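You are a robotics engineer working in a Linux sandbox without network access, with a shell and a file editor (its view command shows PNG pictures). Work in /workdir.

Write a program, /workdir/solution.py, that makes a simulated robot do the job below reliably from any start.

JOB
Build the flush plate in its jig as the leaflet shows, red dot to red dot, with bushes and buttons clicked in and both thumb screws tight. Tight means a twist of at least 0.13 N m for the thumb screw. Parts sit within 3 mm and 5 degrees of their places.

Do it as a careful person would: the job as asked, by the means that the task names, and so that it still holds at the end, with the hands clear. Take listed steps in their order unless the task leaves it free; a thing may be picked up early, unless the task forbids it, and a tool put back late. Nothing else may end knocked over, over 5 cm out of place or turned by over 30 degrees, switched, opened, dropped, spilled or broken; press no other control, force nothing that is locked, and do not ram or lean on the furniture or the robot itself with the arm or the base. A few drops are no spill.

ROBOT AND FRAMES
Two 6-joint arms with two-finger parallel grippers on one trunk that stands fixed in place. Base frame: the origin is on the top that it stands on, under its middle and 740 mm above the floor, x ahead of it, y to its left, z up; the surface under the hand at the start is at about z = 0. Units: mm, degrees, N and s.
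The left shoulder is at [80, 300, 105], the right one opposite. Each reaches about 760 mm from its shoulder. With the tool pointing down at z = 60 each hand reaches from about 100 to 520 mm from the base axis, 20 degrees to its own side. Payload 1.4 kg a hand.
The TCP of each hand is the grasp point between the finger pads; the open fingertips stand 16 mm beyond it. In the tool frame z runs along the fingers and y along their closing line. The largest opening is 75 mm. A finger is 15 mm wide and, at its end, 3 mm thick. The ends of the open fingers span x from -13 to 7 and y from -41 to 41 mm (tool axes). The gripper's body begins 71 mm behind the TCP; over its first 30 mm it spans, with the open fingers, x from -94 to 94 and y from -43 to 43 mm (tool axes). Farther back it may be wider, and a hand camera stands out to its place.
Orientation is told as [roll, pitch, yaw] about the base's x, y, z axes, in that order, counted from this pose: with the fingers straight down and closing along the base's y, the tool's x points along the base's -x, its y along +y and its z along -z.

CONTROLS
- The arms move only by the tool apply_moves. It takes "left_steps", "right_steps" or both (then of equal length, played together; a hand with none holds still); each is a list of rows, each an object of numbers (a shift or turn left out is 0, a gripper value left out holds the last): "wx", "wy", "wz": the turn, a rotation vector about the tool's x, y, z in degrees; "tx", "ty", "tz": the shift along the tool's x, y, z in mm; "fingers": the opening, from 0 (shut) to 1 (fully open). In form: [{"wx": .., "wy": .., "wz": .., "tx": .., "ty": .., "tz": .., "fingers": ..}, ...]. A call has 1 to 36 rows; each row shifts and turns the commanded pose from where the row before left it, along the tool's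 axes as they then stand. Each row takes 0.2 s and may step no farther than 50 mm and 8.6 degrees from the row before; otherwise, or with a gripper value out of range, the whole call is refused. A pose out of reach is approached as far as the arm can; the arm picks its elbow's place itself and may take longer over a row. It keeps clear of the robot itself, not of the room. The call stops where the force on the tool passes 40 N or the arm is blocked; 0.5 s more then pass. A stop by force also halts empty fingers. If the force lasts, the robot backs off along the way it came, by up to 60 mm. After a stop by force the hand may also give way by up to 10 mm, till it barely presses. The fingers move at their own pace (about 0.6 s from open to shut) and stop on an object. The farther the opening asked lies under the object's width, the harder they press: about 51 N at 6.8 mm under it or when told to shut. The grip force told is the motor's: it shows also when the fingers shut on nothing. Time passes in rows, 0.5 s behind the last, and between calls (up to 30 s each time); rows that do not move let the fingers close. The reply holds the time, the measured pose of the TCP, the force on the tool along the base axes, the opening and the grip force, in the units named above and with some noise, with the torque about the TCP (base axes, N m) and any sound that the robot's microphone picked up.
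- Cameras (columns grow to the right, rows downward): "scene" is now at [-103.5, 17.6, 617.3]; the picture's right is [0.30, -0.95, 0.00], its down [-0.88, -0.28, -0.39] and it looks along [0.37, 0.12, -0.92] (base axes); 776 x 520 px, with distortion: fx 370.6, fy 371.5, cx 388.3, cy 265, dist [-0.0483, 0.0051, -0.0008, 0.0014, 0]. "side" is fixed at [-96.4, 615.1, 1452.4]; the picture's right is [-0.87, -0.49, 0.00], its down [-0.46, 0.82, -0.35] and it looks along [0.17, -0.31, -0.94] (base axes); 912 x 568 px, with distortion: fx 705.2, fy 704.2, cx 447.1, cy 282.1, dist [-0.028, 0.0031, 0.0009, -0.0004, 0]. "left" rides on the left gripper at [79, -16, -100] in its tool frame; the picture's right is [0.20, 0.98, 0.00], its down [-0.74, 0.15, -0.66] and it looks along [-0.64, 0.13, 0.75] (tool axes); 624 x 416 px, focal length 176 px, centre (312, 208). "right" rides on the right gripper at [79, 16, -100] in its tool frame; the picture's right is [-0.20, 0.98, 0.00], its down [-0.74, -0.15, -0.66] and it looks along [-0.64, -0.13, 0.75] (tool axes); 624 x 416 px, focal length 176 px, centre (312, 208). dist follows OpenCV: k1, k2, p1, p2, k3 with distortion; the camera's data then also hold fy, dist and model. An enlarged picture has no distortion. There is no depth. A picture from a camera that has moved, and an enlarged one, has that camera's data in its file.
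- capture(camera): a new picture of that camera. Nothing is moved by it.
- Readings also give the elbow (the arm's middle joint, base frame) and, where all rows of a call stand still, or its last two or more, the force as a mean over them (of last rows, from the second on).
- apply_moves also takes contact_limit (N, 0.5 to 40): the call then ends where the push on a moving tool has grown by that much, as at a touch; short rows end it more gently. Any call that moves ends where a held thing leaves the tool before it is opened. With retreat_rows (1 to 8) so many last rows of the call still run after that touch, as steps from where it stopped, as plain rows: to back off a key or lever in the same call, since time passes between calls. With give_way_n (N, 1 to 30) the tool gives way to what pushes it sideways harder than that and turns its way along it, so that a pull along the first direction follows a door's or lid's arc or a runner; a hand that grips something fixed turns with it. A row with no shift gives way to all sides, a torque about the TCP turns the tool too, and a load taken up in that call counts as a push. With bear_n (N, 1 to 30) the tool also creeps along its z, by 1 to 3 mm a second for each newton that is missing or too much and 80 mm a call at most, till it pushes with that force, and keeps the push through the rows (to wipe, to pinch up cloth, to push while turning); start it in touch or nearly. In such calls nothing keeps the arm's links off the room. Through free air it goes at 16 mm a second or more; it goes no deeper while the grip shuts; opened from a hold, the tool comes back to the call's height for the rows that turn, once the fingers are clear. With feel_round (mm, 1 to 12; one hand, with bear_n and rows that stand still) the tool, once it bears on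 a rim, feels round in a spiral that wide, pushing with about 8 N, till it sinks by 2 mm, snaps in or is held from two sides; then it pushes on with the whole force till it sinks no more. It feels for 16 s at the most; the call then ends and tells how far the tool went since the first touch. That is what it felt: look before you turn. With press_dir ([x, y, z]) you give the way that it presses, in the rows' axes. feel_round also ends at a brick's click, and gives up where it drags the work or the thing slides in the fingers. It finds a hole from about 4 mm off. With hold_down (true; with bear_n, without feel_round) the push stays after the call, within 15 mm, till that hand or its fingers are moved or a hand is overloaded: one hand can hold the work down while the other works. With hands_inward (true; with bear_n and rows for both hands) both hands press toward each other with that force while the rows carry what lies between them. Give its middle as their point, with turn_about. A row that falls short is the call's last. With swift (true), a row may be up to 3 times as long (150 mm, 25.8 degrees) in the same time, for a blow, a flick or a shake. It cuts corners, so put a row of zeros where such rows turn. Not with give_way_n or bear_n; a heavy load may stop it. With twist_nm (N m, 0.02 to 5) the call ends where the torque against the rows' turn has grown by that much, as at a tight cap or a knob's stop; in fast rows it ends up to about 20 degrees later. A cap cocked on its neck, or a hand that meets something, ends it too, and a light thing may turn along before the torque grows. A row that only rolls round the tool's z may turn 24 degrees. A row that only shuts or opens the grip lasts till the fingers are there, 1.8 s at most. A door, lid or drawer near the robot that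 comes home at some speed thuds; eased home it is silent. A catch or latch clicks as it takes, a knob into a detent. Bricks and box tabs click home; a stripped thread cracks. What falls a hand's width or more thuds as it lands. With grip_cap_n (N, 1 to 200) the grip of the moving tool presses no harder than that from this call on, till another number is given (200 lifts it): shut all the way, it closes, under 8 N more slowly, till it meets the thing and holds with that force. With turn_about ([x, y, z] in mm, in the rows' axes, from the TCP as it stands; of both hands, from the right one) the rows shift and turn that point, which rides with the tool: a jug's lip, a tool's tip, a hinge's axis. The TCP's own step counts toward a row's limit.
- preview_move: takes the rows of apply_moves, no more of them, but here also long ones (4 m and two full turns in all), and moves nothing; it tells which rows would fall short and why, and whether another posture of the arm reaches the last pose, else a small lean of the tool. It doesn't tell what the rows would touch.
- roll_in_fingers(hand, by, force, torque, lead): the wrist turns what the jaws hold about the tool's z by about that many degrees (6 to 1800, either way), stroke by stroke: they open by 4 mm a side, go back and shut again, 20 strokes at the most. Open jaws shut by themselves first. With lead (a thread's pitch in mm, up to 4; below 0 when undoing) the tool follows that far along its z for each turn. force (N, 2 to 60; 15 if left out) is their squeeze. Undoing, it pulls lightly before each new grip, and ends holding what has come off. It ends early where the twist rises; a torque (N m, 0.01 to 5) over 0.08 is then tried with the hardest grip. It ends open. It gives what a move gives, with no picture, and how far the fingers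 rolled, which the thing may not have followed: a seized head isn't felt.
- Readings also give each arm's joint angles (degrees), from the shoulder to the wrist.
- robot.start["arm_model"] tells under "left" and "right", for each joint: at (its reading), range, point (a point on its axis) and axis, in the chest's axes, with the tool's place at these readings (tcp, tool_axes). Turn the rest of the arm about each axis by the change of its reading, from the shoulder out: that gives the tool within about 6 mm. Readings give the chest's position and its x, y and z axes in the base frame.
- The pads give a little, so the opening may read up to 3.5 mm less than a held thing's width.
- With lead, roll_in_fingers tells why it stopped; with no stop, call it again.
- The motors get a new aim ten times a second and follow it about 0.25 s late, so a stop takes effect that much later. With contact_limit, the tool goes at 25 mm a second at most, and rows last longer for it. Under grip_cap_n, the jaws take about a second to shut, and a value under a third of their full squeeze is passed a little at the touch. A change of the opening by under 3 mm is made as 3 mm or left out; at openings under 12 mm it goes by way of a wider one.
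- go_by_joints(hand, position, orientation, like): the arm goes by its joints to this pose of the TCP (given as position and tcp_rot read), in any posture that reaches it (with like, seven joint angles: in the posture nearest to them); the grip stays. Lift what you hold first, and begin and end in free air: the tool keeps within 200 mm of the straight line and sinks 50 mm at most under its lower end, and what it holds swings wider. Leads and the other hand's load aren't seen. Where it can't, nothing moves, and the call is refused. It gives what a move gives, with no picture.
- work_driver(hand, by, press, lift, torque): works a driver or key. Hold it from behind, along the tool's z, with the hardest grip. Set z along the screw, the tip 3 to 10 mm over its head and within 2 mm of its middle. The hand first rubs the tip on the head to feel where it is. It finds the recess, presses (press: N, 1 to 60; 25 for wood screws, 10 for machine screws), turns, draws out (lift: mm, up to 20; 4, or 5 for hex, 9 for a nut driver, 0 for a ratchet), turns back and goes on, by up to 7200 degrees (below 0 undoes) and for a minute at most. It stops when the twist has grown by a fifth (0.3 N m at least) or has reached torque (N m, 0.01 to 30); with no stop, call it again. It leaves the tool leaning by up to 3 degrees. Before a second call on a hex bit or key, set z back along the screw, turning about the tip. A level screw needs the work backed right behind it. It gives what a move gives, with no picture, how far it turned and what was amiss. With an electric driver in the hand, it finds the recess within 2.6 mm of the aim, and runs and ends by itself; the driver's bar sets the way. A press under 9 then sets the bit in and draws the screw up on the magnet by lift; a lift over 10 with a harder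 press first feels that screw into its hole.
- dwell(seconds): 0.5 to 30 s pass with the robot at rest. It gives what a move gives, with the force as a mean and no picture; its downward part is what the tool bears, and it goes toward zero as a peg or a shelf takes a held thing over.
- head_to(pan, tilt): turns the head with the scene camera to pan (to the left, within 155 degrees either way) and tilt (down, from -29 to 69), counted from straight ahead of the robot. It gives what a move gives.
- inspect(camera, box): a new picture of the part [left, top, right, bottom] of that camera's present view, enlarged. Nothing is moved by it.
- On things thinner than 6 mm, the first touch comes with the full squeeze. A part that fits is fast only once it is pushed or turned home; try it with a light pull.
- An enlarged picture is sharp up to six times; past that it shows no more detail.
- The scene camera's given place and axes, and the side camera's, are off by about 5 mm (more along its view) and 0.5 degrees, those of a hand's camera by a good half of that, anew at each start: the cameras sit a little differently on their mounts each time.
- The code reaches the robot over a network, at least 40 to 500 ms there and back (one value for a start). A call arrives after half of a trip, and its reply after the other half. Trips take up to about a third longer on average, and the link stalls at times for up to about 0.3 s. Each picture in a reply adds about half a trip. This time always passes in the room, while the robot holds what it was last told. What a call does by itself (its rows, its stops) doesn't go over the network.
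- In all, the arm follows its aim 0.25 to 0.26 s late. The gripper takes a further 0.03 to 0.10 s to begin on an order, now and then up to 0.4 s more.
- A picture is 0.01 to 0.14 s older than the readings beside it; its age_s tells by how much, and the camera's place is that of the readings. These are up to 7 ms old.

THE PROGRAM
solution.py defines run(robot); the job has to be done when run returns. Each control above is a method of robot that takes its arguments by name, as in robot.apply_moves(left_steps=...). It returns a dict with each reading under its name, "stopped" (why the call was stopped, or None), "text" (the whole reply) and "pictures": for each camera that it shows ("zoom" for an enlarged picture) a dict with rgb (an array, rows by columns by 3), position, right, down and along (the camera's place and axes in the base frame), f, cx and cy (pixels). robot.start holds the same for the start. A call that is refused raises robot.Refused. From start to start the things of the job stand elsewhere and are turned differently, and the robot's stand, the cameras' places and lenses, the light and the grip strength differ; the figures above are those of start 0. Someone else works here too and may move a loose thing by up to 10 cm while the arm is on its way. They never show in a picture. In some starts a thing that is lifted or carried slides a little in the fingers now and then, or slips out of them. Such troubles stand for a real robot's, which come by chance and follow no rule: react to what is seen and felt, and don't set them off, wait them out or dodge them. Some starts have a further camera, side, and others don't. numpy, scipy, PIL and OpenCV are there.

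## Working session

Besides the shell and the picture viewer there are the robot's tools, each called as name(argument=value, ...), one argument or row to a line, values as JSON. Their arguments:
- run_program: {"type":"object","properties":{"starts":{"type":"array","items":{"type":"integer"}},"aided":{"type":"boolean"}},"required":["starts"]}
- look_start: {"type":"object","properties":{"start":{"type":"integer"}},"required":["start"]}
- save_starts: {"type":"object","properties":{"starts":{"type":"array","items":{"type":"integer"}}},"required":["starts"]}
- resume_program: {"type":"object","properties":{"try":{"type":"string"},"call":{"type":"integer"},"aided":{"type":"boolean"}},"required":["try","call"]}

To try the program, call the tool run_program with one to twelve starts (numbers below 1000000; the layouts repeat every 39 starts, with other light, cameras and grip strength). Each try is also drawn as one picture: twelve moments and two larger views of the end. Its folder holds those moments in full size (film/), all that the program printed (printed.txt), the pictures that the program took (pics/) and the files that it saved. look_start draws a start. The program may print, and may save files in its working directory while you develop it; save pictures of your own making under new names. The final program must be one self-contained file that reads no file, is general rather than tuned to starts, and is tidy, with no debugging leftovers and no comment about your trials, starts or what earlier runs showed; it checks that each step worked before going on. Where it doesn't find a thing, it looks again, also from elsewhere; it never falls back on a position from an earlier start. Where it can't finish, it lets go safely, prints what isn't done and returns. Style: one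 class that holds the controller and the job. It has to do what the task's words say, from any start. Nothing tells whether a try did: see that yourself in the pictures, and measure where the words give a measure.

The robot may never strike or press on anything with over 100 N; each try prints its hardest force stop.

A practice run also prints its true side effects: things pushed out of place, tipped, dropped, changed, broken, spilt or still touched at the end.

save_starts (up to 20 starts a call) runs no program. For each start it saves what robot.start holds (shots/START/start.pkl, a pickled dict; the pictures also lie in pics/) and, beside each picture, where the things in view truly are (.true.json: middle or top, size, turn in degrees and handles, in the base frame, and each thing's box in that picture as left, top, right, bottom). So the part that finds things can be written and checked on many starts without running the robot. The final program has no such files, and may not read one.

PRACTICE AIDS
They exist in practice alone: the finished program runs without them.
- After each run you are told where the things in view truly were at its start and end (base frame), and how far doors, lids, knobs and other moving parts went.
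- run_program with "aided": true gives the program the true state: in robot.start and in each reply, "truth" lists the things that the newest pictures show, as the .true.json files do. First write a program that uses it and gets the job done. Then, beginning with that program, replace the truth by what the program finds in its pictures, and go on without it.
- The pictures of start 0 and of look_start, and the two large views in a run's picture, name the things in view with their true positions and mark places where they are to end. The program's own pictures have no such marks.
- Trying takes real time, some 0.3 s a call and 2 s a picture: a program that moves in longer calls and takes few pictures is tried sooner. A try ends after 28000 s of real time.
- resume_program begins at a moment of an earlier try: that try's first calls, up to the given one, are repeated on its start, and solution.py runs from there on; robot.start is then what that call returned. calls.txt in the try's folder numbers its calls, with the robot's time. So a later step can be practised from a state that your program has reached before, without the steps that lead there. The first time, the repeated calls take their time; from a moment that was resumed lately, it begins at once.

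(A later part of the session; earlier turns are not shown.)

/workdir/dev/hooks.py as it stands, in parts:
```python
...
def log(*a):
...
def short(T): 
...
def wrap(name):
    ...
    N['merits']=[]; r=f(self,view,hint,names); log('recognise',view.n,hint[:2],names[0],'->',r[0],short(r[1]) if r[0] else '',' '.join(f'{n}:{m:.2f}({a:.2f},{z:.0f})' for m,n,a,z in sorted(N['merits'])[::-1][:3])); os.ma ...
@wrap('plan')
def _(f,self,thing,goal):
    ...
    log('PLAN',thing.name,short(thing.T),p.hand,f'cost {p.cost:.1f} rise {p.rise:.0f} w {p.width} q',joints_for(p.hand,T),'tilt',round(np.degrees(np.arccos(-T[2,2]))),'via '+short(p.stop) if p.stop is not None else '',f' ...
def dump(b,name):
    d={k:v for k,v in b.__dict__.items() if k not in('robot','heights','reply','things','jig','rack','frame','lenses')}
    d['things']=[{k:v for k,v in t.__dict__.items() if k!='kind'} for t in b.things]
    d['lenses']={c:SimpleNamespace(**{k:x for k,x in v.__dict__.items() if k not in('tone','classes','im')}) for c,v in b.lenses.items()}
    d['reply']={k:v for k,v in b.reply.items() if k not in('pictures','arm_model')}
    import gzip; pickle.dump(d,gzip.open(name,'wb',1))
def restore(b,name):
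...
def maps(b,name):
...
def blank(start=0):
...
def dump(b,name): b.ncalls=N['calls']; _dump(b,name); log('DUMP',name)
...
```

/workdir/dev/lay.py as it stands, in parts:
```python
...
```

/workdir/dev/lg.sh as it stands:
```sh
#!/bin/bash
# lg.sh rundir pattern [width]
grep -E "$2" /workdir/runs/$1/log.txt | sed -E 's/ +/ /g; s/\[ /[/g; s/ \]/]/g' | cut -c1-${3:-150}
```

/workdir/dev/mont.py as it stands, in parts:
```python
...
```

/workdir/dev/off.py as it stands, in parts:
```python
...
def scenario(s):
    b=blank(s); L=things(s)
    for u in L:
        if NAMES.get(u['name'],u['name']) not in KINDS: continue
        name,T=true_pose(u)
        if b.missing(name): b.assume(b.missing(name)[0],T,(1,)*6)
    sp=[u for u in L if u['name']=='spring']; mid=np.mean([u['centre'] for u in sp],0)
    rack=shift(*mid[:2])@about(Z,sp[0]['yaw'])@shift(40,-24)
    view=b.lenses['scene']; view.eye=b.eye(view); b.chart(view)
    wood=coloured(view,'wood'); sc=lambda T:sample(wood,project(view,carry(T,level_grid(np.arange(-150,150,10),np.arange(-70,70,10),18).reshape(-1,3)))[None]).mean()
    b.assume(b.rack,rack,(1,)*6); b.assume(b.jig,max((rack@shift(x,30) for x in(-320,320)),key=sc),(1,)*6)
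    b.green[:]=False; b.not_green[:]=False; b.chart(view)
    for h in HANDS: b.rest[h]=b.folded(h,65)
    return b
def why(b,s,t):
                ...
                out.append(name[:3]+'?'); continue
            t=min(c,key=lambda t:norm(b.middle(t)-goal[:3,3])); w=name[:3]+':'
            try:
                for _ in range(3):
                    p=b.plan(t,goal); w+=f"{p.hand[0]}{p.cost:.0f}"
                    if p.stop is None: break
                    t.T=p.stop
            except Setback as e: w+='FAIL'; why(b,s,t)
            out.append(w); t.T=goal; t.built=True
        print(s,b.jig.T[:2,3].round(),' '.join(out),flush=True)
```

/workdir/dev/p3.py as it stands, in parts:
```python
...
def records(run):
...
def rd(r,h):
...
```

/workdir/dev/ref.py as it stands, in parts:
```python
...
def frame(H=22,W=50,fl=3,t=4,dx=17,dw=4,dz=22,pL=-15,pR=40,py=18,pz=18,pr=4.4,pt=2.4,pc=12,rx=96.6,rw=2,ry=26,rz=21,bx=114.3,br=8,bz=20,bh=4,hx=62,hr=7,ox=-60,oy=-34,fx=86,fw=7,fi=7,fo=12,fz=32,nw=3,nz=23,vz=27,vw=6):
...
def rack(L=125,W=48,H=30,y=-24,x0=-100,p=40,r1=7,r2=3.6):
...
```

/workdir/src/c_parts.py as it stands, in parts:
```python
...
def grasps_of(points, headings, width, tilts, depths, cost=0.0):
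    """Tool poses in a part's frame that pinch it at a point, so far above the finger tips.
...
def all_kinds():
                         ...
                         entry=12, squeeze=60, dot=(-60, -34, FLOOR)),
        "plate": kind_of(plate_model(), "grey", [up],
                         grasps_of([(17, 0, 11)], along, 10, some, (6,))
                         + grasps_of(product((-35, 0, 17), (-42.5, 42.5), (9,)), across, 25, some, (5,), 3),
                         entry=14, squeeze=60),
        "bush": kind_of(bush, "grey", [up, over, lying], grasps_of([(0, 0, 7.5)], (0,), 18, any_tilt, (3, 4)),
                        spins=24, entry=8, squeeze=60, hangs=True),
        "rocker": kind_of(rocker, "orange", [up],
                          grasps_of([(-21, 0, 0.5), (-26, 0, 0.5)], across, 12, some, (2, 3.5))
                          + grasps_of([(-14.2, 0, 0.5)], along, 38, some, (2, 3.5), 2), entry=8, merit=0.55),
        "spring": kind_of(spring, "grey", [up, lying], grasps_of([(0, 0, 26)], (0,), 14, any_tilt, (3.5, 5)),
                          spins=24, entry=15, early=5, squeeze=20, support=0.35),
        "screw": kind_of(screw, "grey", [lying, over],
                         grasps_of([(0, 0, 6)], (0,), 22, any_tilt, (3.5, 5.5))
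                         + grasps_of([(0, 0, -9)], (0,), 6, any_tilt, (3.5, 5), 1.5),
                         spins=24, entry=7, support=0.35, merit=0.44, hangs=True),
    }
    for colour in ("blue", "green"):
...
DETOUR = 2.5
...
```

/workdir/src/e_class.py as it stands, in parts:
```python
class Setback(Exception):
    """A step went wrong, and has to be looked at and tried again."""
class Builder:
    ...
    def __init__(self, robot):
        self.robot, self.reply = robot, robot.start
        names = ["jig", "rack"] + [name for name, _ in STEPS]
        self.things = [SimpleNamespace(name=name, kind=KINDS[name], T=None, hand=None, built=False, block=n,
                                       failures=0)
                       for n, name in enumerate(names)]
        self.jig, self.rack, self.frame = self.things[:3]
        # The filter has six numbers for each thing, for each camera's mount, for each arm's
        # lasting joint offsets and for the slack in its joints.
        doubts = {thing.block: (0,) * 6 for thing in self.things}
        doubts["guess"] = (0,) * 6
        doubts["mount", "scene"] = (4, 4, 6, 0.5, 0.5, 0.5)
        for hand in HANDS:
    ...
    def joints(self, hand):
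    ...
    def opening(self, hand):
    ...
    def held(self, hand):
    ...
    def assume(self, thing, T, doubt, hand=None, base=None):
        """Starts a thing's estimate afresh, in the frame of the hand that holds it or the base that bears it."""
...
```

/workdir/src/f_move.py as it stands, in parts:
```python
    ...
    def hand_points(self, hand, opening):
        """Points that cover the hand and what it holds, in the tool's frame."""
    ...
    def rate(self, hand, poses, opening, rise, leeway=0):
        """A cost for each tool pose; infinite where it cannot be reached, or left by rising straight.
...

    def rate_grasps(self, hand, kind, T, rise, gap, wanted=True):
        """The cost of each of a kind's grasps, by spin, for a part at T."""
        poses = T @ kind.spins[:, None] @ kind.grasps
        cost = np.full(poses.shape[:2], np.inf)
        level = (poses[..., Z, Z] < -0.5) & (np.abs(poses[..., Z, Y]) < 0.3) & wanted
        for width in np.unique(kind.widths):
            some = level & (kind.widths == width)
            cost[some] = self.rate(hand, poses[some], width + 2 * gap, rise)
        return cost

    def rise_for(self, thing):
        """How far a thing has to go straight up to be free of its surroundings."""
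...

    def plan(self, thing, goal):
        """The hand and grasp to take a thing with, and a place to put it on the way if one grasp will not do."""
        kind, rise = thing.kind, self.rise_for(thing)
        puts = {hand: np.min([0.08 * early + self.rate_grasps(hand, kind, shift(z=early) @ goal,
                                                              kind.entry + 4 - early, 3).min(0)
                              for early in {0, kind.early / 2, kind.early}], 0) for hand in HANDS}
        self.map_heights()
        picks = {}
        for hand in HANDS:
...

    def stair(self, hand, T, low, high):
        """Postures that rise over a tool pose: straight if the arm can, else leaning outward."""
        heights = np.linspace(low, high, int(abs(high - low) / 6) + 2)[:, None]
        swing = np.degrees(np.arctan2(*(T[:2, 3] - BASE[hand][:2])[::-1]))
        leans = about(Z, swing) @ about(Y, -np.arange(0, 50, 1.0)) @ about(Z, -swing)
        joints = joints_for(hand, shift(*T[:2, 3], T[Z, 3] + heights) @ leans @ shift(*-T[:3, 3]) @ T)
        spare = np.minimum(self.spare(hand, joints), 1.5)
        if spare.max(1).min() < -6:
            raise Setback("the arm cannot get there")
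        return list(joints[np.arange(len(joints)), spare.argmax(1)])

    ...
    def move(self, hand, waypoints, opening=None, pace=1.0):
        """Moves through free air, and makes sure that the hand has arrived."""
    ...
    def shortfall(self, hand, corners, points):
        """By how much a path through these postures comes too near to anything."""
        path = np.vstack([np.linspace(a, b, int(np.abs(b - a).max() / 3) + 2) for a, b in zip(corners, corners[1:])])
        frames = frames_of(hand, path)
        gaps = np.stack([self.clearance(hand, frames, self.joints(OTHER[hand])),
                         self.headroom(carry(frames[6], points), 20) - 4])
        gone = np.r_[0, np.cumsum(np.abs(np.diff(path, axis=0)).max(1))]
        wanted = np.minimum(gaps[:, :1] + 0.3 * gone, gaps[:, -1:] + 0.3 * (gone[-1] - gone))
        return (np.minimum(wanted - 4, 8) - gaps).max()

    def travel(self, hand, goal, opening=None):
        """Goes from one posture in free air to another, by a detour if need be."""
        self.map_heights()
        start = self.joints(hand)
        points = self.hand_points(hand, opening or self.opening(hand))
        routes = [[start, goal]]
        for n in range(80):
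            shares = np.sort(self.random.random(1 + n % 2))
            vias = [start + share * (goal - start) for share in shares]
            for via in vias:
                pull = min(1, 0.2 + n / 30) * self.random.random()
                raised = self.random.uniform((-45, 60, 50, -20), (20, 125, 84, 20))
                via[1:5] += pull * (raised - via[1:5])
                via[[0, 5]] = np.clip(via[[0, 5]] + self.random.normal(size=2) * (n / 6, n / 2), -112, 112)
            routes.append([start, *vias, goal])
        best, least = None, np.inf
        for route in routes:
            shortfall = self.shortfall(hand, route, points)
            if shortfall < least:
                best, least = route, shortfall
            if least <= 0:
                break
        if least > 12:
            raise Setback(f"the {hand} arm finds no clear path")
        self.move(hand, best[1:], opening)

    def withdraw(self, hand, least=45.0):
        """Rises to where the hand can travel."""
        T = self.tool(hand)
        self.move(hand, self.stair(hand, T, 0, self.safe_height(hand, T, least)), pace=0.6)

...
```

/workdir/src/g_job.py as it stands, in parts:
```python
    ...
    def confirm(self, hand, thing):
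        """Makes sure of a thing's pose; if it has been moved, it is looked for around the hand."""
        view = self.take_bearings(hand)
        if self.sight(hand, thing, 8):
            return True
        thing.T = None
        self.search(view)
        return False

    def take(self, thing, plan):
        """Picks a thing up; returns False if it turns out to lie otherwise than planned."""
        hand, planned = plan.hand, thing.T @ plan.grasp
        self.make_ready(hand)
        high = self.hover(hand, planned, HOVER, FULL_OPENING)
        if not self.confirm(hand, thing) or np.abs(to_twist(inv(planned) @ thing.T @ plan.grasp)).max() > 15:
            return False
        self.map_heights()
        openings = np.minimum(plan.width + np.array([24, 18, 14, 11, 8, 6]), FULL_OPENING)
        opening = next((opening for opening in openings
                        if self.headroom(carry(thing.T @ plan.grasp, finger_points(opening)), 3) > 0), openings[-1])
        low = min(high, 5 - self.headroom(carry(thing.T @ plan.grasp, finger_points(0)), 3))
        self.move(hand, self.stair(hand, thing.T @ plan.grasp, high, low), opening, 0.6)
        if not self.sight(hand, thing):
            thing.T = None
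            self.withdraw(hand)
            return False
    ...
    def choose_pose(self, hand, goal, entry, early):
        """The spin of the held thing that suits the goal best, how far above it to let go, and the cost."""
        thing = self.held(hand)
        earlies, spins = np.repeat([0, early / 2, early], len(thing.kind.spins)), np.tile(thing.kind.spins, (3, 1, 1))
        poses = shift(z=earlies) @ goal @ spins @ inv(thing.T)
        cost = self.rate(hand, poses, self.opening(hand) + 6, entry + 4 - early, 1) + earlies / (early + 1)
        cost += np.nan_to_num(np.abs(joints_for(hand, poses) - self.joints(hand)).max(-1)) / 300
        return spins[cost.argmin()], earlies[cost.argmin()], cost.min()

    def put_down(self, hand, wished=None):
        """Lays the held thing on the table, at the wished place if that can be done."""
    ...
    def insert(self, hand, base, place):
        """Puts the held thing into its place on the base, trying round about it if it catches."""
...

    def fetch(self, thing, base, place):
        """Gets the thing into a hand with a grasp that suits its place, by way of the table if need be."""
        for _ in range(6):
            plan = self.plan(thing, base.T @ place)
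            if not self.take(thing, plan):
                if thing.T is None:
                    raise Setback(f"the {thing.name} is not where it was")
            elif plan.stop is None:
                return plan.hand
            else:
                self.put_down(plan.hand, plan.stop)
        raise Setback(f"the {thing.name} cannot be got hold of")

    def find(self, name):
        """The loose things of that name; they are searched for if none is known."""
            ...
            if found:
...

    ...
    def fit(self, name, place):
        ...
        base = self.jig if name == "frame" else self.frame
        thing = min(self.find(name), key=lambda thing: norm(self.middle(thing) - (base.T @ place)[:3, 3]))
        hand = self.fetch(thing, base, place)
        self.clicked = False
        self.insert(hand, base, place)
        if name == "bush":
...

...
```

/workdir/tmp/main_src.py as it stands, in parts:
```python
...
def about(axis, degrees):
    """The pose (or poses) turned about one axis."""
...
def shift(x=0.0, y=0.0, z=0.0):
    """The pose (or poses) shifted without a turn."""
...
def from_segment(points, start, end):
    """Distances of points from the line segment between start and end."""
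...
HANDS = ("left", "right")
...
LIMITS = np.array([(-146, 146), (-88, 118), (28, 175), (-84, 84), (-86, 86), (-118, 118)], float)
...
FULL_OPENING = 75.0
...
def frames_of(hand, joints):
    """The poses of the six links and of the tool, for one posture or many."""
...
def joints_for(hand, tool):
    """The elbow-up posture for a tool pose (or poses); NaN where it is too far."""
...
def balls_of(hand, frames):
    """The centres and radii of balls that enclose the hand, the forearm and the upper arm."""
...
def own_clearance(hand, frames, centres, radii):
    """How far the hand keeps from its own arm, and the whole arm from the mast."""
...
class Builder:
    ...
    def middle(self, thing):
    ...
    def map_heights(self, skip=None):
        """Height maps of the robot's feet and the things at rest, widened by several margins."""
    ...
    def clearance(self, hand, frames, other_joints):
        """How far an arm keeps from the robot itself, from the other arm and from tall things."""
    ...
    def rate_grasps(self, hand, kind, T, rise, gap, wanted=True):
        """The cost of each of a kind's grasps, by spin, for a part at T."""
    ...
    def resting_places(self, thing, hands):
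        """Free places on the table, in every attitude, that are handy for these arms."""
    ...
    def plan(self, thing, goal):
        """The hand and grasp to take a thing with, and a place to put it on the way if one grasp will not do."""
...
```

```bash
cd /workdir; dev/lg.sh 027_start0 . 170 | grep -v "jig\|frame"|cut -c1-160 | head -40; cd tmp;  cat > t.py <<'E'
import sys; sys.path.insert(0,'/workdir/dev')
from off import *
b=blank(0); restore(b,'/workdir/runs/027_start0/crash.pkl')
t=[t for t in b.things if t.name=='rocker'][0]; why(b,0,t); maps(b,'/workdir/v/a.png')
E
python3 t.py
```

```text
[216 291.0] STEP 5 rocker
[216 291.0] PLAN rocker [58.5 -164.9 4.2] tilt 1.8 yaw -69.6 left cost 9.1 rise 6 w 38 q [-89. 43.4 68.4 71.5 8.7 109.6] tilt 9 via [152.9 92.3 4.5] tilt 0.0 ya
[217 291.0] apply r 19 -> [199.7 -406.5 170.7] F [2. 1.9 0.3] w 22.6 0.1 
[218 295.9] apply l 25 f=75 -> [49.4 -145.7 77.8] F [0.2 3.1 0.] w 75.0 0.1 
[219 301.6] see l rack OK sup 0.93 seen 0.70 chi 10.7 d [3. -0.1 5.8 -0.3 -1.3 0.6] [264.1 -143.4 0.9] tilt 0.2 yaw -90.4
[220 301.6] see l rocker NO sup 0.03 seen 1.00 chi 0.1 d [0.3 -0.1 -0. 0. -0. -0.] [58.4 -165. 4.2] tilt 1.8 yaw -69.6
[221 301.6] recognise 221 [-30. -164.] rocker -> rocker [-27.1 -170.3 4.6] tilt 1.3 yaw -64.2 rocker:0.74(0.70,1) rocker:0.71(0.66,1) rocker:0.65(0.61,1)
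[221 301.6] see l rocker OK sup 0.77 seen 1.00 chi 4.8 d [0.3 -1. 3.5 -0.4 -0. -0.] [-27.2 -170. 4.8] tilt 1.5 yaw -64.2
[221 301.6] PLAN rocker [-27.2 -170. 4.8] tilt 1.5 yaw -64.2 right cost 5.9 rise 6 w 12 q [122. -6.5 135.6 49.6 -0.7 -6.2] tilt 1 via [117.7 -2.9 4.5] tilt 0.0 
[222 301.6] apply l 25 -> [131. 453.4 174.] F [2.5 -0.6 1.5] w 75.0 0.0 
[223 309.0] apply r 30 f=75 -> [14. -113.7 89.2] F [2. 0.3 2.] w 74.7 0.1 {'right hand out of reach, approached as far as the arm can': "row 27 (row 27: the arm
[223 315.2] SETBACK the right arm falls short
[224 315.2] apply r 1 -> [13.6 -113.9 89.] F [0.6 1.1 -0.1] w 74.7 0.1 
[225 316.1] apply r 1 -> [13.4 -115.4 109.] F [1.7 -1.4 -2.8] w 74.7 0.1 
[226 317.0] apply r 1 f=75 -> [13.6 -115.3 109.] F [0.5 0.2 -2.1] w 74.7 0.0 
[227 317.9] see r rack OK sup 0.62 seen 0.96 chi 24.1 d [0.8 -5. -0.8 -0.3 0.5 -0.8] [263.7 -144.1 0.8] tilt 0.2 yaw -90.5
[227 317.9] SETBACK no grasp takes the rocker to its place
[228 317.9] apply r 1 -> [13.5 -115.2 109.] F [0.2 1.2 -1.] w 74.7 0.1 
[229 319.2] apply r 1 -> [14.3 -115.4 127.9] F [1.2 0.1 -1.7] w 74.7 0.0 
[230 320.1] apply r 1 f=75 -> [14.3 -115.3 127.9] F [0.8 0.4 -0.8] w 74.7 0.0 
[231 321.0] see r rack OK sup 0.62 seen 0.94 chi 4.3 d [0.2 -1.9 -0.2 -0.2 0.2 -0.3] [263.6 -144.3 0.8] tilt 0.2 yaw -90.5
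[231 321.0] SETBACK no grasp takes the rocker to its place
[232 321.0] apply r 1 -> [14.3 -115.3 127.9] F [-1. 0.4 -0.1] w 74.7 0.2 
[233 322.4] apply r 4 -> [14.3 -115.3 148.6] F [1. -0.4 -1.3] w 74.7 0.1 
[234 323.9] apply r 1 f=75 -> [14.3 -115.3 148.6] F [1. -1.1 -0.4] w 74.7 0.0 
[235 324.8] see r rack OK sup 0.61 seen 0.92 chi 3.1 d [-0.2 -1.5 -0.5 -0.2 0.2 -0.2] [263.5 -144.4 0.8] tilt 0.2 yaw -90.5
[235 324.8] SETBACK no grasp takes the rocker to its place
[236 324.8] apply r 1 -> [14.2 -115.3 148.6] F [1. -0.9 -1.] w 74.7 0.1 
[237 326.1] apply r 4 -> [14.3 -116.3 168.9] F [2.6 -2.8 -5.7] w 74.7 0.0 
[238 327.6] apply r 1 f=75 -> [14.3 -116. 169.] F [1. -0.4 -0.6] w 74.7 0.1 
[239 328.5] see r rack OK sup 0.63 seen 0.93 chi 1.3 d [-0.3 -0.8 0. -0.1 0.2 -0.1] [263.5 -144.5 0.8] tilt 0.2 yaw -90.5
[239 328.5] name,place=STEPS[n]; log('STEP',n,name); thing,home=b.step(name,place)
 ~~~~~~^^^^^^^^^^^^
 File "/workdir/runs/027_start0/main_src.py", line 1581, in step
 raise Setback(self.trouble)
main.Setback: no grasp takes the rocker to its place
[239 328.5] DUMP crash.pkl
WHY 0 rocker [ -34. -158.    5.] tilt 1.4 yaw -64.4 room 370.0  l r=467 spare 47 n96 clear 28 tight 3.4 over 84 all 8 r r=171 spare 33 n168 clear 14 tight 3.6 over 77 all 36
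```

View /workdir/v/a.png

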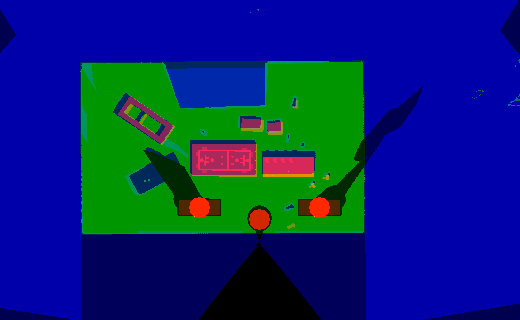

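```bash
cd /workdir/tmp;  cat > t.py <<'E'
import sys; sys.path.insert(0,'/workdir/dev')
from off import *
from p3 import records,rd
b=blank(0); restore(b,'/workdir/runs/027_start0/crash.pkl'); h='right'
R=records('027_start0')
for i,(k,kw,r) in enumerate(R):
    m=[v for a,v in r.items() if 'reach' in a]
    if m:
        print(m); q=joints_for(h,rd(r,h)); fr=frames_of(h,q); c,ra=balls_of(h,fr); print(q,'own',own_clearance(h,fr,c,ra),'mast',from_segment(c,*MAST)-30-ra); d=R[i+1][1]; print(d['q0'],d['prev'],d['goal'],b.offset[h])
t=[t for t in b.things if t.name=='rocker'][0]; b.map_heights()
for h in HANDS:
    c=b.rate_grasps(h,t.kind,t.T,6,4); print(h,np.sort(c.ravel())[:5])
    P=t.T@t.kind.grasps[c[0].argmin()]; print(joints_for(h,P),[b.clearance(h,frames_of(h,joints_for(h,shift(z=z)@P)),b.rest[OTHER[h]]).round() for z in(0,20,55)])
print(len(b.resting_places(t,{'left','right'})))
E
python3 t.py
```

```text
["row 27 (row 27: the arm would meet the robot's body; short by 18.0 mm and 2.0 degrees)"]
[103.7 -15.3 125.1  62.1   1.    3.1] own -0.5147599542271735 mast [ 87.6  86.9  77.2  67.4  15.2  -0.5  56.2 168.5  37.1  66.4 127.3 187.7 241.  297.9 284.4 266.3 243.7]
[-41.  -35.4 120.1  70.    0.3   0.5] [ 29.9 -25.1 120.1  67.9   0.8  48.6] [122.  -10.7 125.9  63.5  -0.7  -6.2] [-1.4  1.3 -0.4  2.5 -1.8  2.2]
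left [3.6 4.1 7.1 inf inf]
[-91.9  36.2  85.4  52.8 -13.4 118.3] [np.float64(13.0), np.float64(21.0), np.float64(4.0)]
right [2.6 2.7 2.9 2.9 2.9]
[122.3  -6.9 136.   49.7  -0.7  -6.7] [np.float64(10.0), np.float64(10.0), np.float64(9.0)]
36
```

```bash
cd /workdir/tmp;  cat > t.py <<'E'
import sys; sys.path.insert(0,'/workdir/dev')
from off import *
b=blank(0); restore(b,'/workdir/runs/027_start0/crash.pkl')
for t in [t for t in b.things if t.name=='rocker']:
  for n in (5,6):
    goal=b.frame.T@STEPS[n][1]; print(b.middle(t),norm(b.middle(t)-goal[:3,3])); b.map_heights(t)
    for h in HANDS:
        c=b.rate_grasps(h,t.kind,goal,12,3); print(h,np.isfinite(c).sum(),c.min())
    try: p=b.plan(t,goal); print(p.cost)
    except Setback as e: print(e)
E
python3 t.py
```

```text
[ -34.3 -157.5    5.1] 534.201921434272
left 137 0.024981000323880943
right 8 1.81899128400974
6.843374176401619
[ -34.3 -157.5    5.1] 413.9910321538943
left 96 0.04035638736888068
right 26 0.3511413577533292
7.677647782771532
[ 575.4 -184.7    4.1] 526.3251491742514
left 137 0.024981000323880943
right 8 1.81899128400974
9.940337251739614
[ 575.4 -184.7    4.1] 394.4579446968251
left 96 0.04035638736888068
right 26 0.3511413577533292
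6.148243028266469
```

```bash
cd /workdir; python3 - <<'E'
p='src/f_move.py'; s=open(p).read()
s=s.replace("def rate_grasps(self, hand, kind, T, rise, gap, wanted=True):","def rate_grasps(self, hand, kind, T, rise, leeway, wanted=True):")
s=s.replace("cost[some] = self.rate(hand, poses[some], width + 2 * gap, rise)","cost[some] = self.rate(hand, poses[some], min(width + 7 - 3 * leeway, FULL_OPENING), rise, leeway)")
a=s.index("    def plan(self"); b=s.index("    def stair(self")
s=s[:a]+'''    def plan(self, thing, goal, leeway):
        """The hand and grasp to take a thing with, and a place to put it on the way if one grasp will not do."""
        kind, rise = thing.kind, self.rise_for(thing)
        puts = {hand: np.min([early / (kind.early + 1) + self.rate_grasps(hand, kind, shift(z=early) @ goal,
                                                                         kind.entry + 4 - early, 0).min(0)
                              for early in {0, kind.early / 2, kind.early}], 0) for hand in HANDS}
        self.map_heights()
        poses, picks = thing.T @ kind.spins[:, None] @ kind.grasps, {}
        for hand in HANDS:
            picks[hand] = self.rate_grasps(hand, kind, thing.T, rise, leeway) + kind.costs + self.effort(hand, poses)
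            for tried in thing.tried[hand]:
                picks[hand] += 2 * np.exp((poses[..., :3, :3] * tried[:3, :3]).sum((-2, -1)) - 3)

        def leg(hand, arrival, stop, rest):
            cost = picks[hand] + arrival
            spin, grasp = np.unravel_index(cost.argmin(), cost.shape)
            return SimpleNamespace(cost=cost.min() + rest, thing=thing, hand=hand, rise=rise, stop=stop,
                                   grasp=kind.spins[spin] @ kind.grasps[grasp], width=kind.widths[grasp])

        best = min((leg(hand, puts[hand], None, 0) for hand in HANDS), key=lambda plan: plan.cost)
        self.map_heights(thing)
        for first, second in product(HANDS, repeat=2):
            least = picks[first].min() + (puts[second] + kind.costs).min() + DETOUR + 1
            places = self.resting_places(thing, {first, second}) if least < best.cost else []
            for place in places:
                if least + 1 > best.cost:
                    break
                arrival = self.rate_grasps(first, kind, shift(z=1.5) @ place, 6, 0, np.isfinite(picks[first].min(0)))
                if (picks[first] + arrival.min(0)).min() < np.inf:
                    again = self.rate_grasps(second, kind, place, 6, 0, np.isfinite(puts[second])).min(0)
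                    rest = min((again + kind.costs + puts[second]).min(), 15) + DETOUR
                    best = min(best, leg(first, arrival.min(0), place, rest), key=lambda plan: plan.cost)
        return best

    def effort(self, hand, poses):
        """A small cost for how far the joints have to go."""
        return np.nan_to_num(np.abs(joints_for(hand, poses) - self.joints(hand)).max(-1)) / 300

'''+s[b:]
a=s.index("    def travel(self"); b=s.index("    def withdraw(self")
s=s[:a]+'''    def travel(self, hand, goal, opening=None):
        """Goes from one posture in free air to another, by a detour if need be."""
        self.map_heights()
        start, vias = self.joints(hand), np.zeros((0, 6))
        points = self.hand_points(hand, opening or self.opening(hand))
        least = self.shortfall(hand, [start, goal], points)
        for n in range(500):
            if least <= 0:
                break
            if n < 80 or len(vias) == 0:
                other = start + np.sort(self.random.random(1 + n % 3))[:, None] * (goal - start)
                raised = self.random.uniform((-50, 60, 50, -20), (20, 135, 80, 20), (len(other), 4))
                other[:, 1:5] += min(1, 0.2 + n / 30) * self.random.random((len(other), 1)) * (raised - other[:, 1:5])
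                other[:, [0, 5]] += self.random.normal(size=(len(other), 2)) * (n / 6, n / 2)
            else:
                other = vias + self.random.normal(size=vias.shape) * 12 * (self.random.random(vias.shape) < 0.4)
            other = np.clip(other, LIMITS[:, 0] + 6, LIMITS[:, 1] - 6)
            shortfall = self.shortfall(hand, [start, *other, goal], points)
            if shortfall < least:
                vias, least = other, shortfall
        if least > 8:
            raise Setback(f"the {hand} arm finds no clear path")
        self.move(hand, [*vias, goal], opening)

'''+s[b:]
s=s.replace("""        return (np.minimum(wanted - 4, 8) - gaps).max()""","""        lack = np.maximum(np.minimum(wanted - 2, 8) - gaps, 0)
        return lack.max() + lack.mean()""")
open(p,'w').write(s)

p='src/e_class.py'; s=open(p).read()
s=s.replace("""                                       failures=0)""","""                                       tried={hand: [] for hand in HANDS})""")
open(p,'w').write(s)
p='src/c_parts.py'; s=open(p).read()
s=s.replace("""grasps_of([(-21, 0, 0.5), (-26, 0, 0.5)], across, 12, some, (2, 3.5))
                          + grasps_of([(-14.2, 0, 0.5)], along, 38, some, (2, 3.5), 2)""","""grasps_of([(-21, 0, 2.5), (-26, 0, 2.5)], across, 12, some, (2, 3.5, 5))
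                          + grasps_of([(-14.2, 0, 2.5)], along, 38, some, (2, 3.5, 5), 2)""")
open(p,'w').write(s)

p='src/g_job.py'; s=open(p).read()
s=s.replace("""        cost += np.nan_to_num(np.abs(joints_for(hand, poses) - self.joints(hand)).max(-1)) / 300
""","""        cost += self.effort(hand, poses)
""")
s=s.replace('''    def take(self, thing, plan):
        """Picks a thing up; returns False if it turns out to lie otherwise than planned."""
        hand, planned = plan.hand, thing.T @ plan.grasp
''','''    def take(self, plan):
        """Picks a thing up; returns False if it turns out to lie otherwise than planned."""
        thing, hand, planned = plan.thing, plan.hand, plan.thing.T @ plan.grasp
        thing.tried[hand].append(planned)
''')
s=s.replace("""            return False
        self.map_heights()
        openings""","""            thing.tried[hand].pop()
            return False
        self.map_heights()
        openings""")
s=s.replace("np.array([24, 18, 14, 11, 8, 6])","np.array([24, 18, 14, 11, 9, 7, 5])")
a=s.index("    def fetch(self"); b=s.index("    def find(self")
s=s[:a]+'''    def fetch(self, name, goal):
        """Gets a thing of that name into a hand with a grasp that suits the goal, by way of the table if need be."""
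        for _ in range(8):
            for leeway in (0, 1):
                plan = min((self.plan(thing, goal, leeway) for thing in self.find(name)), key=lambda plan: plan.cost)
                if plan.cost < np.inf:
                    break
            else:
                raise Setback(f"no grasp takes the {name} to its place")
            if self.take(plan):
                if plan.stop is None:
                    return plan.hand
                self.put_down(plan.hand, plan.stop)
                plan.thing.tried[plan.hand].pop()
        raise Setback(f"the {name} cannot be got hold of")

'''+s[b:]
s=s.replace("""        thing = min(self.find(name), key=lambda thing: norm(self.middle(thing) - (base.T @ place)[:3, 3]))
        hand = self.fetch(thing, base, place)
        self.clicked = False
""","""        hand = self.fetch(name, base.T @ place)
        thing, self.clicked = self.held(hand), False
""")
open(p,'w').write(s)
p='dev/hooks.py'; s=open(p).read()
a=s.index("@wrap('plan')"); b=s.index("def dump(b,name):\n    d=")
s=s[:a]+'''@wrap('take')
def _(f,self,p):
    thing=p.thing; T=thing.T@p.grasp
    log('PLAN',thing.name,short(thing.T),p.hand,f'cost {p.cost:.1f} rise {p.rise:.0f} w {p.width} q',joints_for(p.hand,T).round(),'tilt',round(np.degrees(np.arccos(-T[2,2]))),'via '+short(p.stop) if p.stop is not None else ''); return f(self,p)
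'''+s[b:]
open(p,'w').write(s)
p='dev/off.py'; s=open(p).read()
a=s.index("    b.assume(b.rack,rack"); b=s.index("    b.green[:]")
s=s[:a]+'''    jigs=[shift(x,y)@about(Z,-90) for x in(245,295) for y in range(-320,331,50)] if s%39!=22 else [shift(406,201)@about(Z,-135)]
    jigs=[T for T in jigs if norm(T[:2,3]-rack[:2,3])>270]
    b.assume(b.rack,rack,(1,)*6); b.assume(b.jig,max(jigs,key=sc),(1,)*6)
'''+s[b:]
a=s.index("            t=min(c,key"); b=s.index("            out.append(w)")
s=s[:a]+'''            w=name[:3]+':'
            for _ in range(4):
                for lee in(0,1):
                    p=min((b.plan(t,goal,lee) for t in c),key=lambda p:p.cost)
                    if p.cost<np.inf: break
                t=p.thing
                if p.cost==np.inf: w+='FAIL'; why(b,s,t); break
                w+=f"{p.hand[0]}{p.cost:.0f}"+'*'*lee
                if p.stop is None: break
                t.T=p.stop
'''+s[b:]
open(p,'w').write(s)
E
cd tmp; (python3 ../dev/off.py $(seq 0 2 38) > a.txt 2>&1 &); cd t2; python3 /workdir/dev/off.py $(seq 1 2 38) > ../b.txt 2>&1; sleep 25; cat ../a.txt ../b.txt | grep -v WHY | sort -n | tr ' ' '\n' | awk '/^[0-9]+$/{s=$1} /FAIL|\*|[lr][0-9][0-9]/{printf "%s:%s ",s,$1}'; echo;  cat ../a.txt ../b.txt | grep WHY | sed -E 's/ +/ /g;s/WHY//'
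```

```text
0:roc:l10l2 1:gre:r11r5 2:gre:r11r3 3:sma:l7* 4:blu:r11l5 5:gre:r10r5 6:roc:r10*l1 6:scr:r19r18r18r18 8:blu:FAIL 8:scr:r11r4 9:gre:l13l3 9:roc:r11l2 10:blu:r11r5 11:blu:r11r3 13:pla:l10l2 13:scr:l11l2 15:roc:r16*l1 15:sma:FAIL 16:blu:FAIL 16:scr:l10l2 19:pla:l10l2 19:scr:FAIL 22:blu:r16l7 22:roc:r10l1 22:pla:FAIL 22:scr:l19l18l18l18 23:roc:r10l2 24:blu:FAIL 24:roc:l10l2 25:scr:r20r18r18r18 26:bus:FAIL 26:sma:FAIL 29:scr:FAIL 29:lar:l9* 30:gre:r10r6 30:scr:l11l3 31:bus:l11* 32:gre:r23r6l4 34:gre:r18r5 35:blu:r12r4 35:scr:r19r18r18r18 36:blu:r12r5 36:scr:FAIL 37:gre:FAIL 38:scr:r18r18r18r18 
 8 blue rod [283. 0. 6.] tilt 81.0 yaw 126.0 room 276.0 l r=374 spare 55 n246 clear 156 tight -6.0 over 43 all 0 r r=374 spare 51 n555 clear 181 tight -9.1 over 41 all 0
 16 blue rod [623. -20. 6.] tilt 80.0 yaw 171.0 room 80.0 l r=648 spare 52 n50 clear 3 tight 3.7 over 26 all 0 r r=629 spare 53 n55 clear 8 tight 3.7 over 27 all 0
 22 plate [714. 393. 7.] tilt 0.0 yaw -117.0 room 236.0 l r=661 spare -4 r r=953 spare -99
 24 blue rod [136. 281. 6.] tilt 81.0 yaw -96.0 room 420.0 l r=78 spare 25 n582 clear -11 tight 4.8 over 51 all 0 r r=586 spare 67 n99 clear 1 tight 3.5 over -6 all 0
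 26 bush [ 593. -742. 9.] tilt 0.0 yaw 60.0 room 132.0 l r=1170 spare -99 r r=692 spare 3 n1 clear 42 tight 9.1 over -27 all 0
 26 small button [ 476. -659. 8.] tilt 0.0 yaw 46.0 room 131.0 l r=1045 spare -99 r r=549 spare -99
 36 screw [ 255. -231. 11.] tilt 90.0 yaw 4.0 room 245.0 l r=566 spare 32 n111 clear 39 tight -8.7 over 45 all 0 r r=207 spare 40 n171 clear 93 tight 2.4 over 64 all 0
 15 small button [409. 75. 8.] tilt 0.0 yaw 91.0 room 94.0 l r=415 spare 48 n56 clear 13 tight -8.0 over 63 all 0 r r=512 spare 52 n20 clear 13 tight -8.8 over 62 all 0
 19 screw [261. 100. 11.] tilt 90.0 yaw 55.0 room 305.0 l r=284 spare 45 n445 clear 155 tight -38.5 over 44 all 0 r r=448 spare 66 n122 clear 147 tight -37.9 over 44 all 0
 29 screw [226. 103. 11.] tilt 90.0 yaw 15.0 room 335.0 l r=258 spare 42 n423 clear 141 tight -10.5 over 58 all 0 r r=436 spare 63 n239 clear 137 tight -11.7 over 61 all 0
 37 green rod [297. 157. 6.] tilt 81.0 yaw -149.0 room 310.0 l r=277 spare 46 n602 clear 165 tight -21.3 over 52 all 0 r r=515 spare 70 n153 clear 112 tight -21.3 over 30 all 0
```

resume_program(
  try="024_start0",
  call=216,
  aided=true,
)

```text
start 0: the program ran to its end; ended at 493 s after 137 calls; force stops 0; side effects: none; picture: runs/028_start0/film.png
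truly, at the start (base frame, mm): back frame middle [219.0, 504.0, 16.0], turned 118.0 degrees; face plate middle [494.0, 569.0, 7.0], turned 56.0 degrees; blue push rod middle [393.0, -145.0, 5.0], turned 85.0 degrees; rocker middle [54.0, -149.0, 5.0], turned -70.0 degrees; green push rod middle [213.0, -129.0, 21.0], turned 71.0 degrees; rocker middle [574.0, -177.0, 5.0], turned 170.0 degrees; spring middle [289.0, -40.0, 45.0], turned -90.0 degrees; spring middle [289.0, -80.0, 45.0], turned -90.0 degrees; spring middle [289.0, -120.0, 45.0], turned -90.0 degrees; spring middle [289.0, -160.0, 45.0], turned -90.0 degrees; guide bush middle [422.0, 271.0, 9.0], turned -48.0 degrees; thumb screw middle [169.0, -257.0, 11.0], turned 120.0 degrees; large button middle [467.0, 41.0, 8.0], turned -93.0 degrees; guide bush middle [356.0, -215.0, 9.0], turned 65.0 degrees; thumb screw middle [211.0, -327.0, 11.0], turned 93.0 degrees; small button middle [450.0, -74.0, 8.0], turned 94.0 degrees
truly, at the end (base frame, mm): back frame middle [294.0, 179.0, 34.0], turned -90.0 degrees; face plate middle [494.0, 569.0, 7.0], turned 56.0 degrees; blue push rod middle [295.0, 242.0, 24.0], turned 133.0 degrees; rocker middle [54.0, -149.0, 5.0], turned -70.0 degrees; green push rod middle [294.0, 118.0, 25.0], turned 129.0 degrees; rocker middle [295.0, 251.0, 46.0], turned 90.0 degrees; spring middle [289.0, -40.0, 45.0], turned -90.0 degrees; spring middle [289.0, -80.0, 45.0], turned -90.0 degrees; spring middle [289.0, -120.0, 45.0], turned -90.0 degrees; spring middle [289.0, -160.0, 45.0], turned -90.0 degrees; guide bush middle [294.0, 241.0, 23.0], turned -36.0 degrees; thumb screw middle [169.0, -257.0, 11.0], turned 120.0 degrees; large button middle [467.0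, 41.0, 8.0], turned -93.0 degrees; guide bush middle [294.0, 118.0, 24.0], turned 64.0 degrees; thumb screw middle [211.0, -327.0, 11.0], turned 93.0 degrees; small button middle [450.0, -74.0, 8.0], turned 94.0 degrees
v/hooks.py", line 117, in steps
    name,place=STEPS[n]; log('STEP',n,name); thing,home=b.step(name,place)
                                                        ~~~~~~^^^^^^^^^^^^
  File "/workdir/runs/028_start0/main_src.py", line 1585, in step
    raise Setback(self.trouble)
main.Setback: something holds the right hand back

cpu 12 calls 353
```

```bash
cd /workdir; dev/lg.sh 028_start0 'STEP|PLAN|SINK|DONE|SETB|TRUTH|reach' 190; dev/lg.sh 028_start0 . 150 | grep -B9 -m1 'SETBACK' | grep -v "jig\|rack"
```

```text
[216 291.0] STEP 5 rocker
[216 291.0] PLAN rocker [562.2 -179.8 4.6] tilt 3.2 yaw 168.8 right cost 8.1 rise 6 w 12 q [15. 50. 58. 47. -14. -23.] tilt 28 via [147.7 -2.9 4.5] tilt 0.0 yaw 150.0
[220 295.0] PLAN rocker [58.5 -164.9 4.2] tilt 1.8 yaw -69.6 left cost 9.5 rise 6 w 38 q [-75. 39. 87. 52. -28. 96.] tilt 28 via [347.1 392.3 4.5] tilt 0.0 yaw 60.0
[225 305.6] apply l 5 f=62 -> [54.9 -150.5 77.1] F [-0.1 -0.1 1.5] w 63.0 0.1 {'left hand out of reach, approached as far as the arm can': "row 3 (row 3: the arm would meet the robot's body;
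[225 307.6] SETBACK the left arm falls short
[229 310.4] PLAN rocker [58.3 -164.8 4.3] tilt 1.9 yaw -69.7 left cost 10.7 rise 6 w 38 q [-82. 37. 82. 53. -35. -75.] tilt 36 
[233 317.1] apply l 5 f=62 -> [52.5 -155.2 75.9] F [2.5 -4.9 2.2] w 61.8 0.0 {'left hand out of reach, approached as far as the arm can': "row 2 (row 2: the arm would meet the robot's body; 
[233 318.7] SETBACK the left arm falls short
[238 321.6] PLAN rocker [58.2 -164.7 4.3] tilt 1.7 yaw -69.8 right cost 11.9 rise 13 w 12 q [100. -2. 134. 56. -3. 10.] tilt 8 via [147.7 -2.9 4.5] tilt 0.0 yaw 150.0
[242 335.0] PLAN rocker [60. -171.3 4.6] tilt 3.6 yaw -67.9 left cost 10.7 rise 6 w 38 q [-81. 35. 86. 46. -39. -73.] tilt 41 
[247 348.2] apply l 5 f=62 -> [52.7 -161.9 71.6] F [2. -2.1 0.4] w 62.7 0.1 {'left hand out of reach, approached as far as the arm can': "row 3 (row 3: the arm would meet the robot's body; s
[247 350.2] SETBACK the left arm falls short
[251 353.0] PLAN rocker [57.7 -171.5 4.7] tilt 4.0 yaw -68.0 left cost 10.0 rise 6 w 38 q [-74. 39. 90. 45. -33. 97.] tilt 34 via [347.1 452.3 4.5] tilt 0.0 yaw 60.0
[263 373.9] PLAN rocker [474.8 -186.8 4.5] tilt 4.1 yaw 167.4 right cost 6.7 rise 6 w 12 q [15. 42. 71. 57. -9. -26.] tilt 13 via [174.2 20. 4.5] tilt 0.0 yaw 0.0
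[282 401.3] PLAN rocker [174.2 20. 4.5] tilt 0.0 yaw 0.0 left cost 1.0 rise 6 w 12 q [-65. 13. 115. 52. -0. 65.] tilt 0 
[296 425.2] TRUTH rocker est-true [-0.6 2. -3.1] true tilt 1 est 4] tilt 0.4 yaw 88.9
[298 427.4] TRUTH rocker est-true [0.2 2.2 -3.4] true tilt 1 est 1] tilt 0.1 yaw 90.1
[301 430.9] SINK rocker True from [-0.3 0.4 9.] to [0.4 1. 0.4] early 0.0
[306 434.6] DONE rocker False [0.9 -0.5 -1.3] tilt 3.8 yaw 0.4
[306 434.6] STEP 6 rocker
[306 434.6] PLAN rocker [58.1 -165.4 4.2] tilt 1.9 yaw -69.8 left cost 11.8 rise 6 w 38 q [-89. 44. 68. 72. 9. 109.] tilt 9 via [152.9 92.3 4.5] tilt 0.0 yaw 120.0
[310 439.6] apply l 5 f=62 -> [48.5 -152.5 77.7] F [0.2 4.4 -0.7] w 63.0 0.2 {'left hand out of reach, approached as far as the arm can': "row 3 (row 3: the arm would meet the robot's body; 
[310 441.6] SETBACK the left arm falls short
[314 445.1] PLAN rocker [58.2 -165.4 4.2] tilt 2.5 yaw -69.8 left cost 13.2 rise 6 w 38 q [-75. 39. 86. 53. -27. 96.] tilt 28 via [142.3 72.9 4.5] tilt 0.0 yaw -30.0
[318 452.8] apply l 4 f=62 -> [58.7 -150.2 77.3] F [-1.3 2.8 -0.3] w 61.8 0.0 {'left hand out of reach, approached as far as the arm can': "row 2 (row 2: the arm would meet the robot's body;
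[318 454.5] SETBACK the left arm falls short
[322 457.4] PLAN rocker [58.2 -165.3 4.2] tilt 2.5 yaw -69.9 right cost 13.0 rise 6 w 38 q [67. -9. 141. 56. 10. -46.] tilt 13 via [144.2 20. 4.5] tilt 0.0 yaw 0.0
[327 467.3] apply r 5 f=62 -> [47.5 -136.7 38.4] F [-0.5 -0.4 1.] w 62.8 0.0 {'right hand out of reach, approached as far as the arm can': "row 5 (row 5: the arm would meet the robot's body;
[330 470.9] apply r 4 {'contact_limit': 12} -> [50.3 -137.4 26.6] F [0.7 1.6 0.4] w 62.8 0.0 {'right hand out of reach, approached as far as the arm can': "row 3 (row 3: the arm would meet t
[332 473.1] apply r 1 -> [49.3 -137.2 26.] F [0.5 -3. -0.6] w 62.8 0.1 {'right hand out of reach, approached as far as the arm can': "row 1 (row 1: the arm would meet the robot's body; short
[333 474.0] apply r 1 -> [49.3 -137.4 26.] F [0.8 -0.9 0.8] w 62.8 0.0 {'right hand out of reach, approached as far as the arm can': "row 1 (row 1: the arm would meet the robot's body; short
[334 475.1] apply r 1 -> [49.3 -137.4 26.] F [0.7 -1. -0.4] w 62.8 0.2 {'right hand out of reach, approached as far as the arm can': "row 1 (row 1: the arm would meet the robot's body; short
[334 476.0] SETBACK something holds the right hand back
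[338 479.5] PLAN rocker [57.7 -165.6 4.2] tilt 2.4 yaw -69.9 right cost 14.6 rise 6 w 38 q [67. -9. 142. 56. 10. -46.] tilt 13 via [122.9 37.7 4.5] tilt 0.0 yaw -120.0
[342 481.0] apply r 5 f=62 -> [49.3 -139.1 44.9] F [-1.2 0.1 0.9] w 62.8 0.0 {'right hand out of reach, approached as far as the arm can': "row 4 (row 4: the arm would meet the robot's body;
[345 484.3] apply r 4 {'contact_limit': 12} -> [50.4 -137.1 26.] F [-1.3 0.9 2.7] w 62.8 0.0 {'right hand out of reach, approached as far as the arm can': "row 3 (row 3: the arm would meet t
[347 486.5] apply r 1 -> [50.3 -137.2 26.] F [-0.2 0.9 0.3] w 62.8 0.0 {'right hand out of reach, approached as far as the arm can': "row 1 (row 1: the arm would meet the robot's body; short
[348 487.4] apply r 1 -> [50.3 -137.2 26.] F [-1.4 0. 1.3] w 62.8 0.1 {'right hand out of reach, approached as far as the arm can': "row 1 (row 1: the arm would meet the robot's body; short 
[349 488.2] apply r 1 -> [50.3 -137.2 26.] F [0.1 0.3 1.] w 62.8 0.0 {'right hand out of reach, approached as far as the arm can': "row 1 (row 1: the arm would meet the robot's body; short b
[349 489.1] SETBACK something holds the right hand back
 name,place=STEPS[n]; log('STEP',n,name); thing,home=b.step(name,place)
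[220 295.0] recognise 220 [512. -194.] rocker -> None rocker:0.39(0.23,1) rocker:0.27(0.24,1) rocker:0.19(0.23,1)
[220 295.0] PLAN rocker [58.5 -164.9 4.2] tilt 1.8 yaw -69.6 left cost 9.5 rise 6 w 38 q [-75. 39. 87. 52. -28. 96.] tilt 28 via [347.1 392.3 4.5] til
[221 295.0] apply r 15 -> [202.6 -402.9 169.] F [1.1 -2.3 3.5] w 75.0 0.0 
[222 300.3] apply l 23 f=75 -> [56.3 -148. 78.9] F [-2. 6.8 -1.1] w 75.0 0.0 
[223 305.6] see l frame OK sup 0.67 seen 0.79 chi 1.0 d [-0.2 0.1 0.4 -0. -0. -0.] [295.7 176.2 17.9] tilt 0.0 yaw -90.4
[224 305.6] see l rocker OK sup 0.78 seen 1.00 chi 7.0 d [-0.8 -0.7 3.1 -0.3 -0.1 -0.4] [58.5 -164.7 4.3] tilt 1.8 yaw -69.7
[225 305.6] apply l 5 f=62 -> [54.9 -150.5 77.1] F [-0.1 -0.1 1.5] w 63.0 0.1 {'left hand out of reach, approached as far as the arm can': "row 3 (row
[225 307.6] SETBACK the left arm falls short
```

```bash
cd /workdir/tmp;  cat > t.py <<'E'
import sys; sys.path.insert(0,'/workdir/dev')
from off import *
from p3 import records,rd
R=records('028_start0'); seen=[]
for i,(k,kw,r) in enumerate(R):
    m=[(a.split()[0],v) for a,v in r.items() if 'reach' in a]
    if m:
        h=m[0][0]; q=joints_for(h,rd(r,h))
        if any(np.abs(q-s).max()<3 for s in seen): continue
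        seen.append(q); fr=frames_of(h,q); c,ra=balls_of(h,fr); mast=from_segment(c,*MAST)-30-ra; foot=from_segment(c,np.array([0,0,-20.]),np.array([0,0,41.]))-51-ra
        print(h,q,'own %.1f'%own_clearance(h,fr,c,ra),'mast',mast.argmin(),mast.min().round(),'foot',foot.argmin(),foot.min().round())
b=scenario(38); t=[t for t in b.things if t.name=='screw' and t.T[2,2]<-.9][0]; k=t.kind; h='right'; b.map_heights()
pk=b.rate_grasps(h,k,t.T,6,0).min(0); ang=np.degrees(np.arctan2(k.grasps[:,0,2],k.grasps[:,2,2])).round()
print('pick',sorted({(w,a) for w,a,c in zip(k.widths,ang,pk) if c<np.inf}))
b.map_heights(t); ok=set()
for pl in b.resting_places(t,{h})[:14]:
    if abs(pl[2,2])<.5: c=b.rate_grasps(h,k,shift(z=1.5)@pl,6,0).min(0); ok|={(int(w),int(a)) for w,a,c in zip(k.widths,ang,c) if c<np.inf}
print('lying',sorted(ok))
E
python3 t.py | sed 's/np.int64//g;s/np.float64//g;s/[()]//g'; cd ../runs/028_start0/o; python3 /workdir/dev/mont.py a 2 .9 0296.jpg 0306.jpg $(ls | awk '$1>"0285" && $1<"0295"' | tail -3 | head -2)
```

```text
left [-75.1  35.   79.8  60.9 -29.9  90.4] own 56.5 mast 0 79.0 foot 0 56.0
left [-82.8  33.9  73.7  62.9 -36.7 -80.7] own 59.3 mast 5 74.0 foot 1 59.0
left [-81.5  32.4  78.6  55.6 -40.6 -78.3] own 63.5 mast 5 78.0 foot 1 64.0
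left [-88.9  41.3  58.2  81.5   7.6 103.8] own 56.6 mast 12 66.0 foot 0 57.0
right [ 69.6 -11.8 138.8  58.1  12.5 -49.3] own 10.7 mast 3 59.0 foot 1 36.0
right [ 68.8 -10.9 140.9  54.8  12.3 -48.6] own 6.2 mast 3 59.0 foot 3 35.0
pick [6, -45.0, 6, -38.0, 6, -30.0, 6, -23.0, 6, -15.0, 6, -8.0, 6, 0.0, 6, 7.0, 6, 15.0, 6, 23.0, 6, 30.0, 6, 38.0, 6, 45.0, 22, -15.0, 22, -8.0, 22, 0.0, 22, 7.0, 22, 15.0]
lying [6, -120, 6, -113, 6, -105, 6, -98, 6, -90, 6, -83, 6, -75, 6, -68, 6, -60, 6, -53, 6, 45, 6, 52, 6, 60, 22, -135, 22, -128, 22, -120, 22, -113, 22, -105, 22, -98, 22, -90, 22, -83, 22, -75, 22, -68, 22, -60, 22, -53, 22, 45, 22, 52, 22, 60, 22, 68, 22, 75, 22, 82, 22, 90, 22, 98, 22, 105, 22, 112, 22, 120, 22, 128]
```

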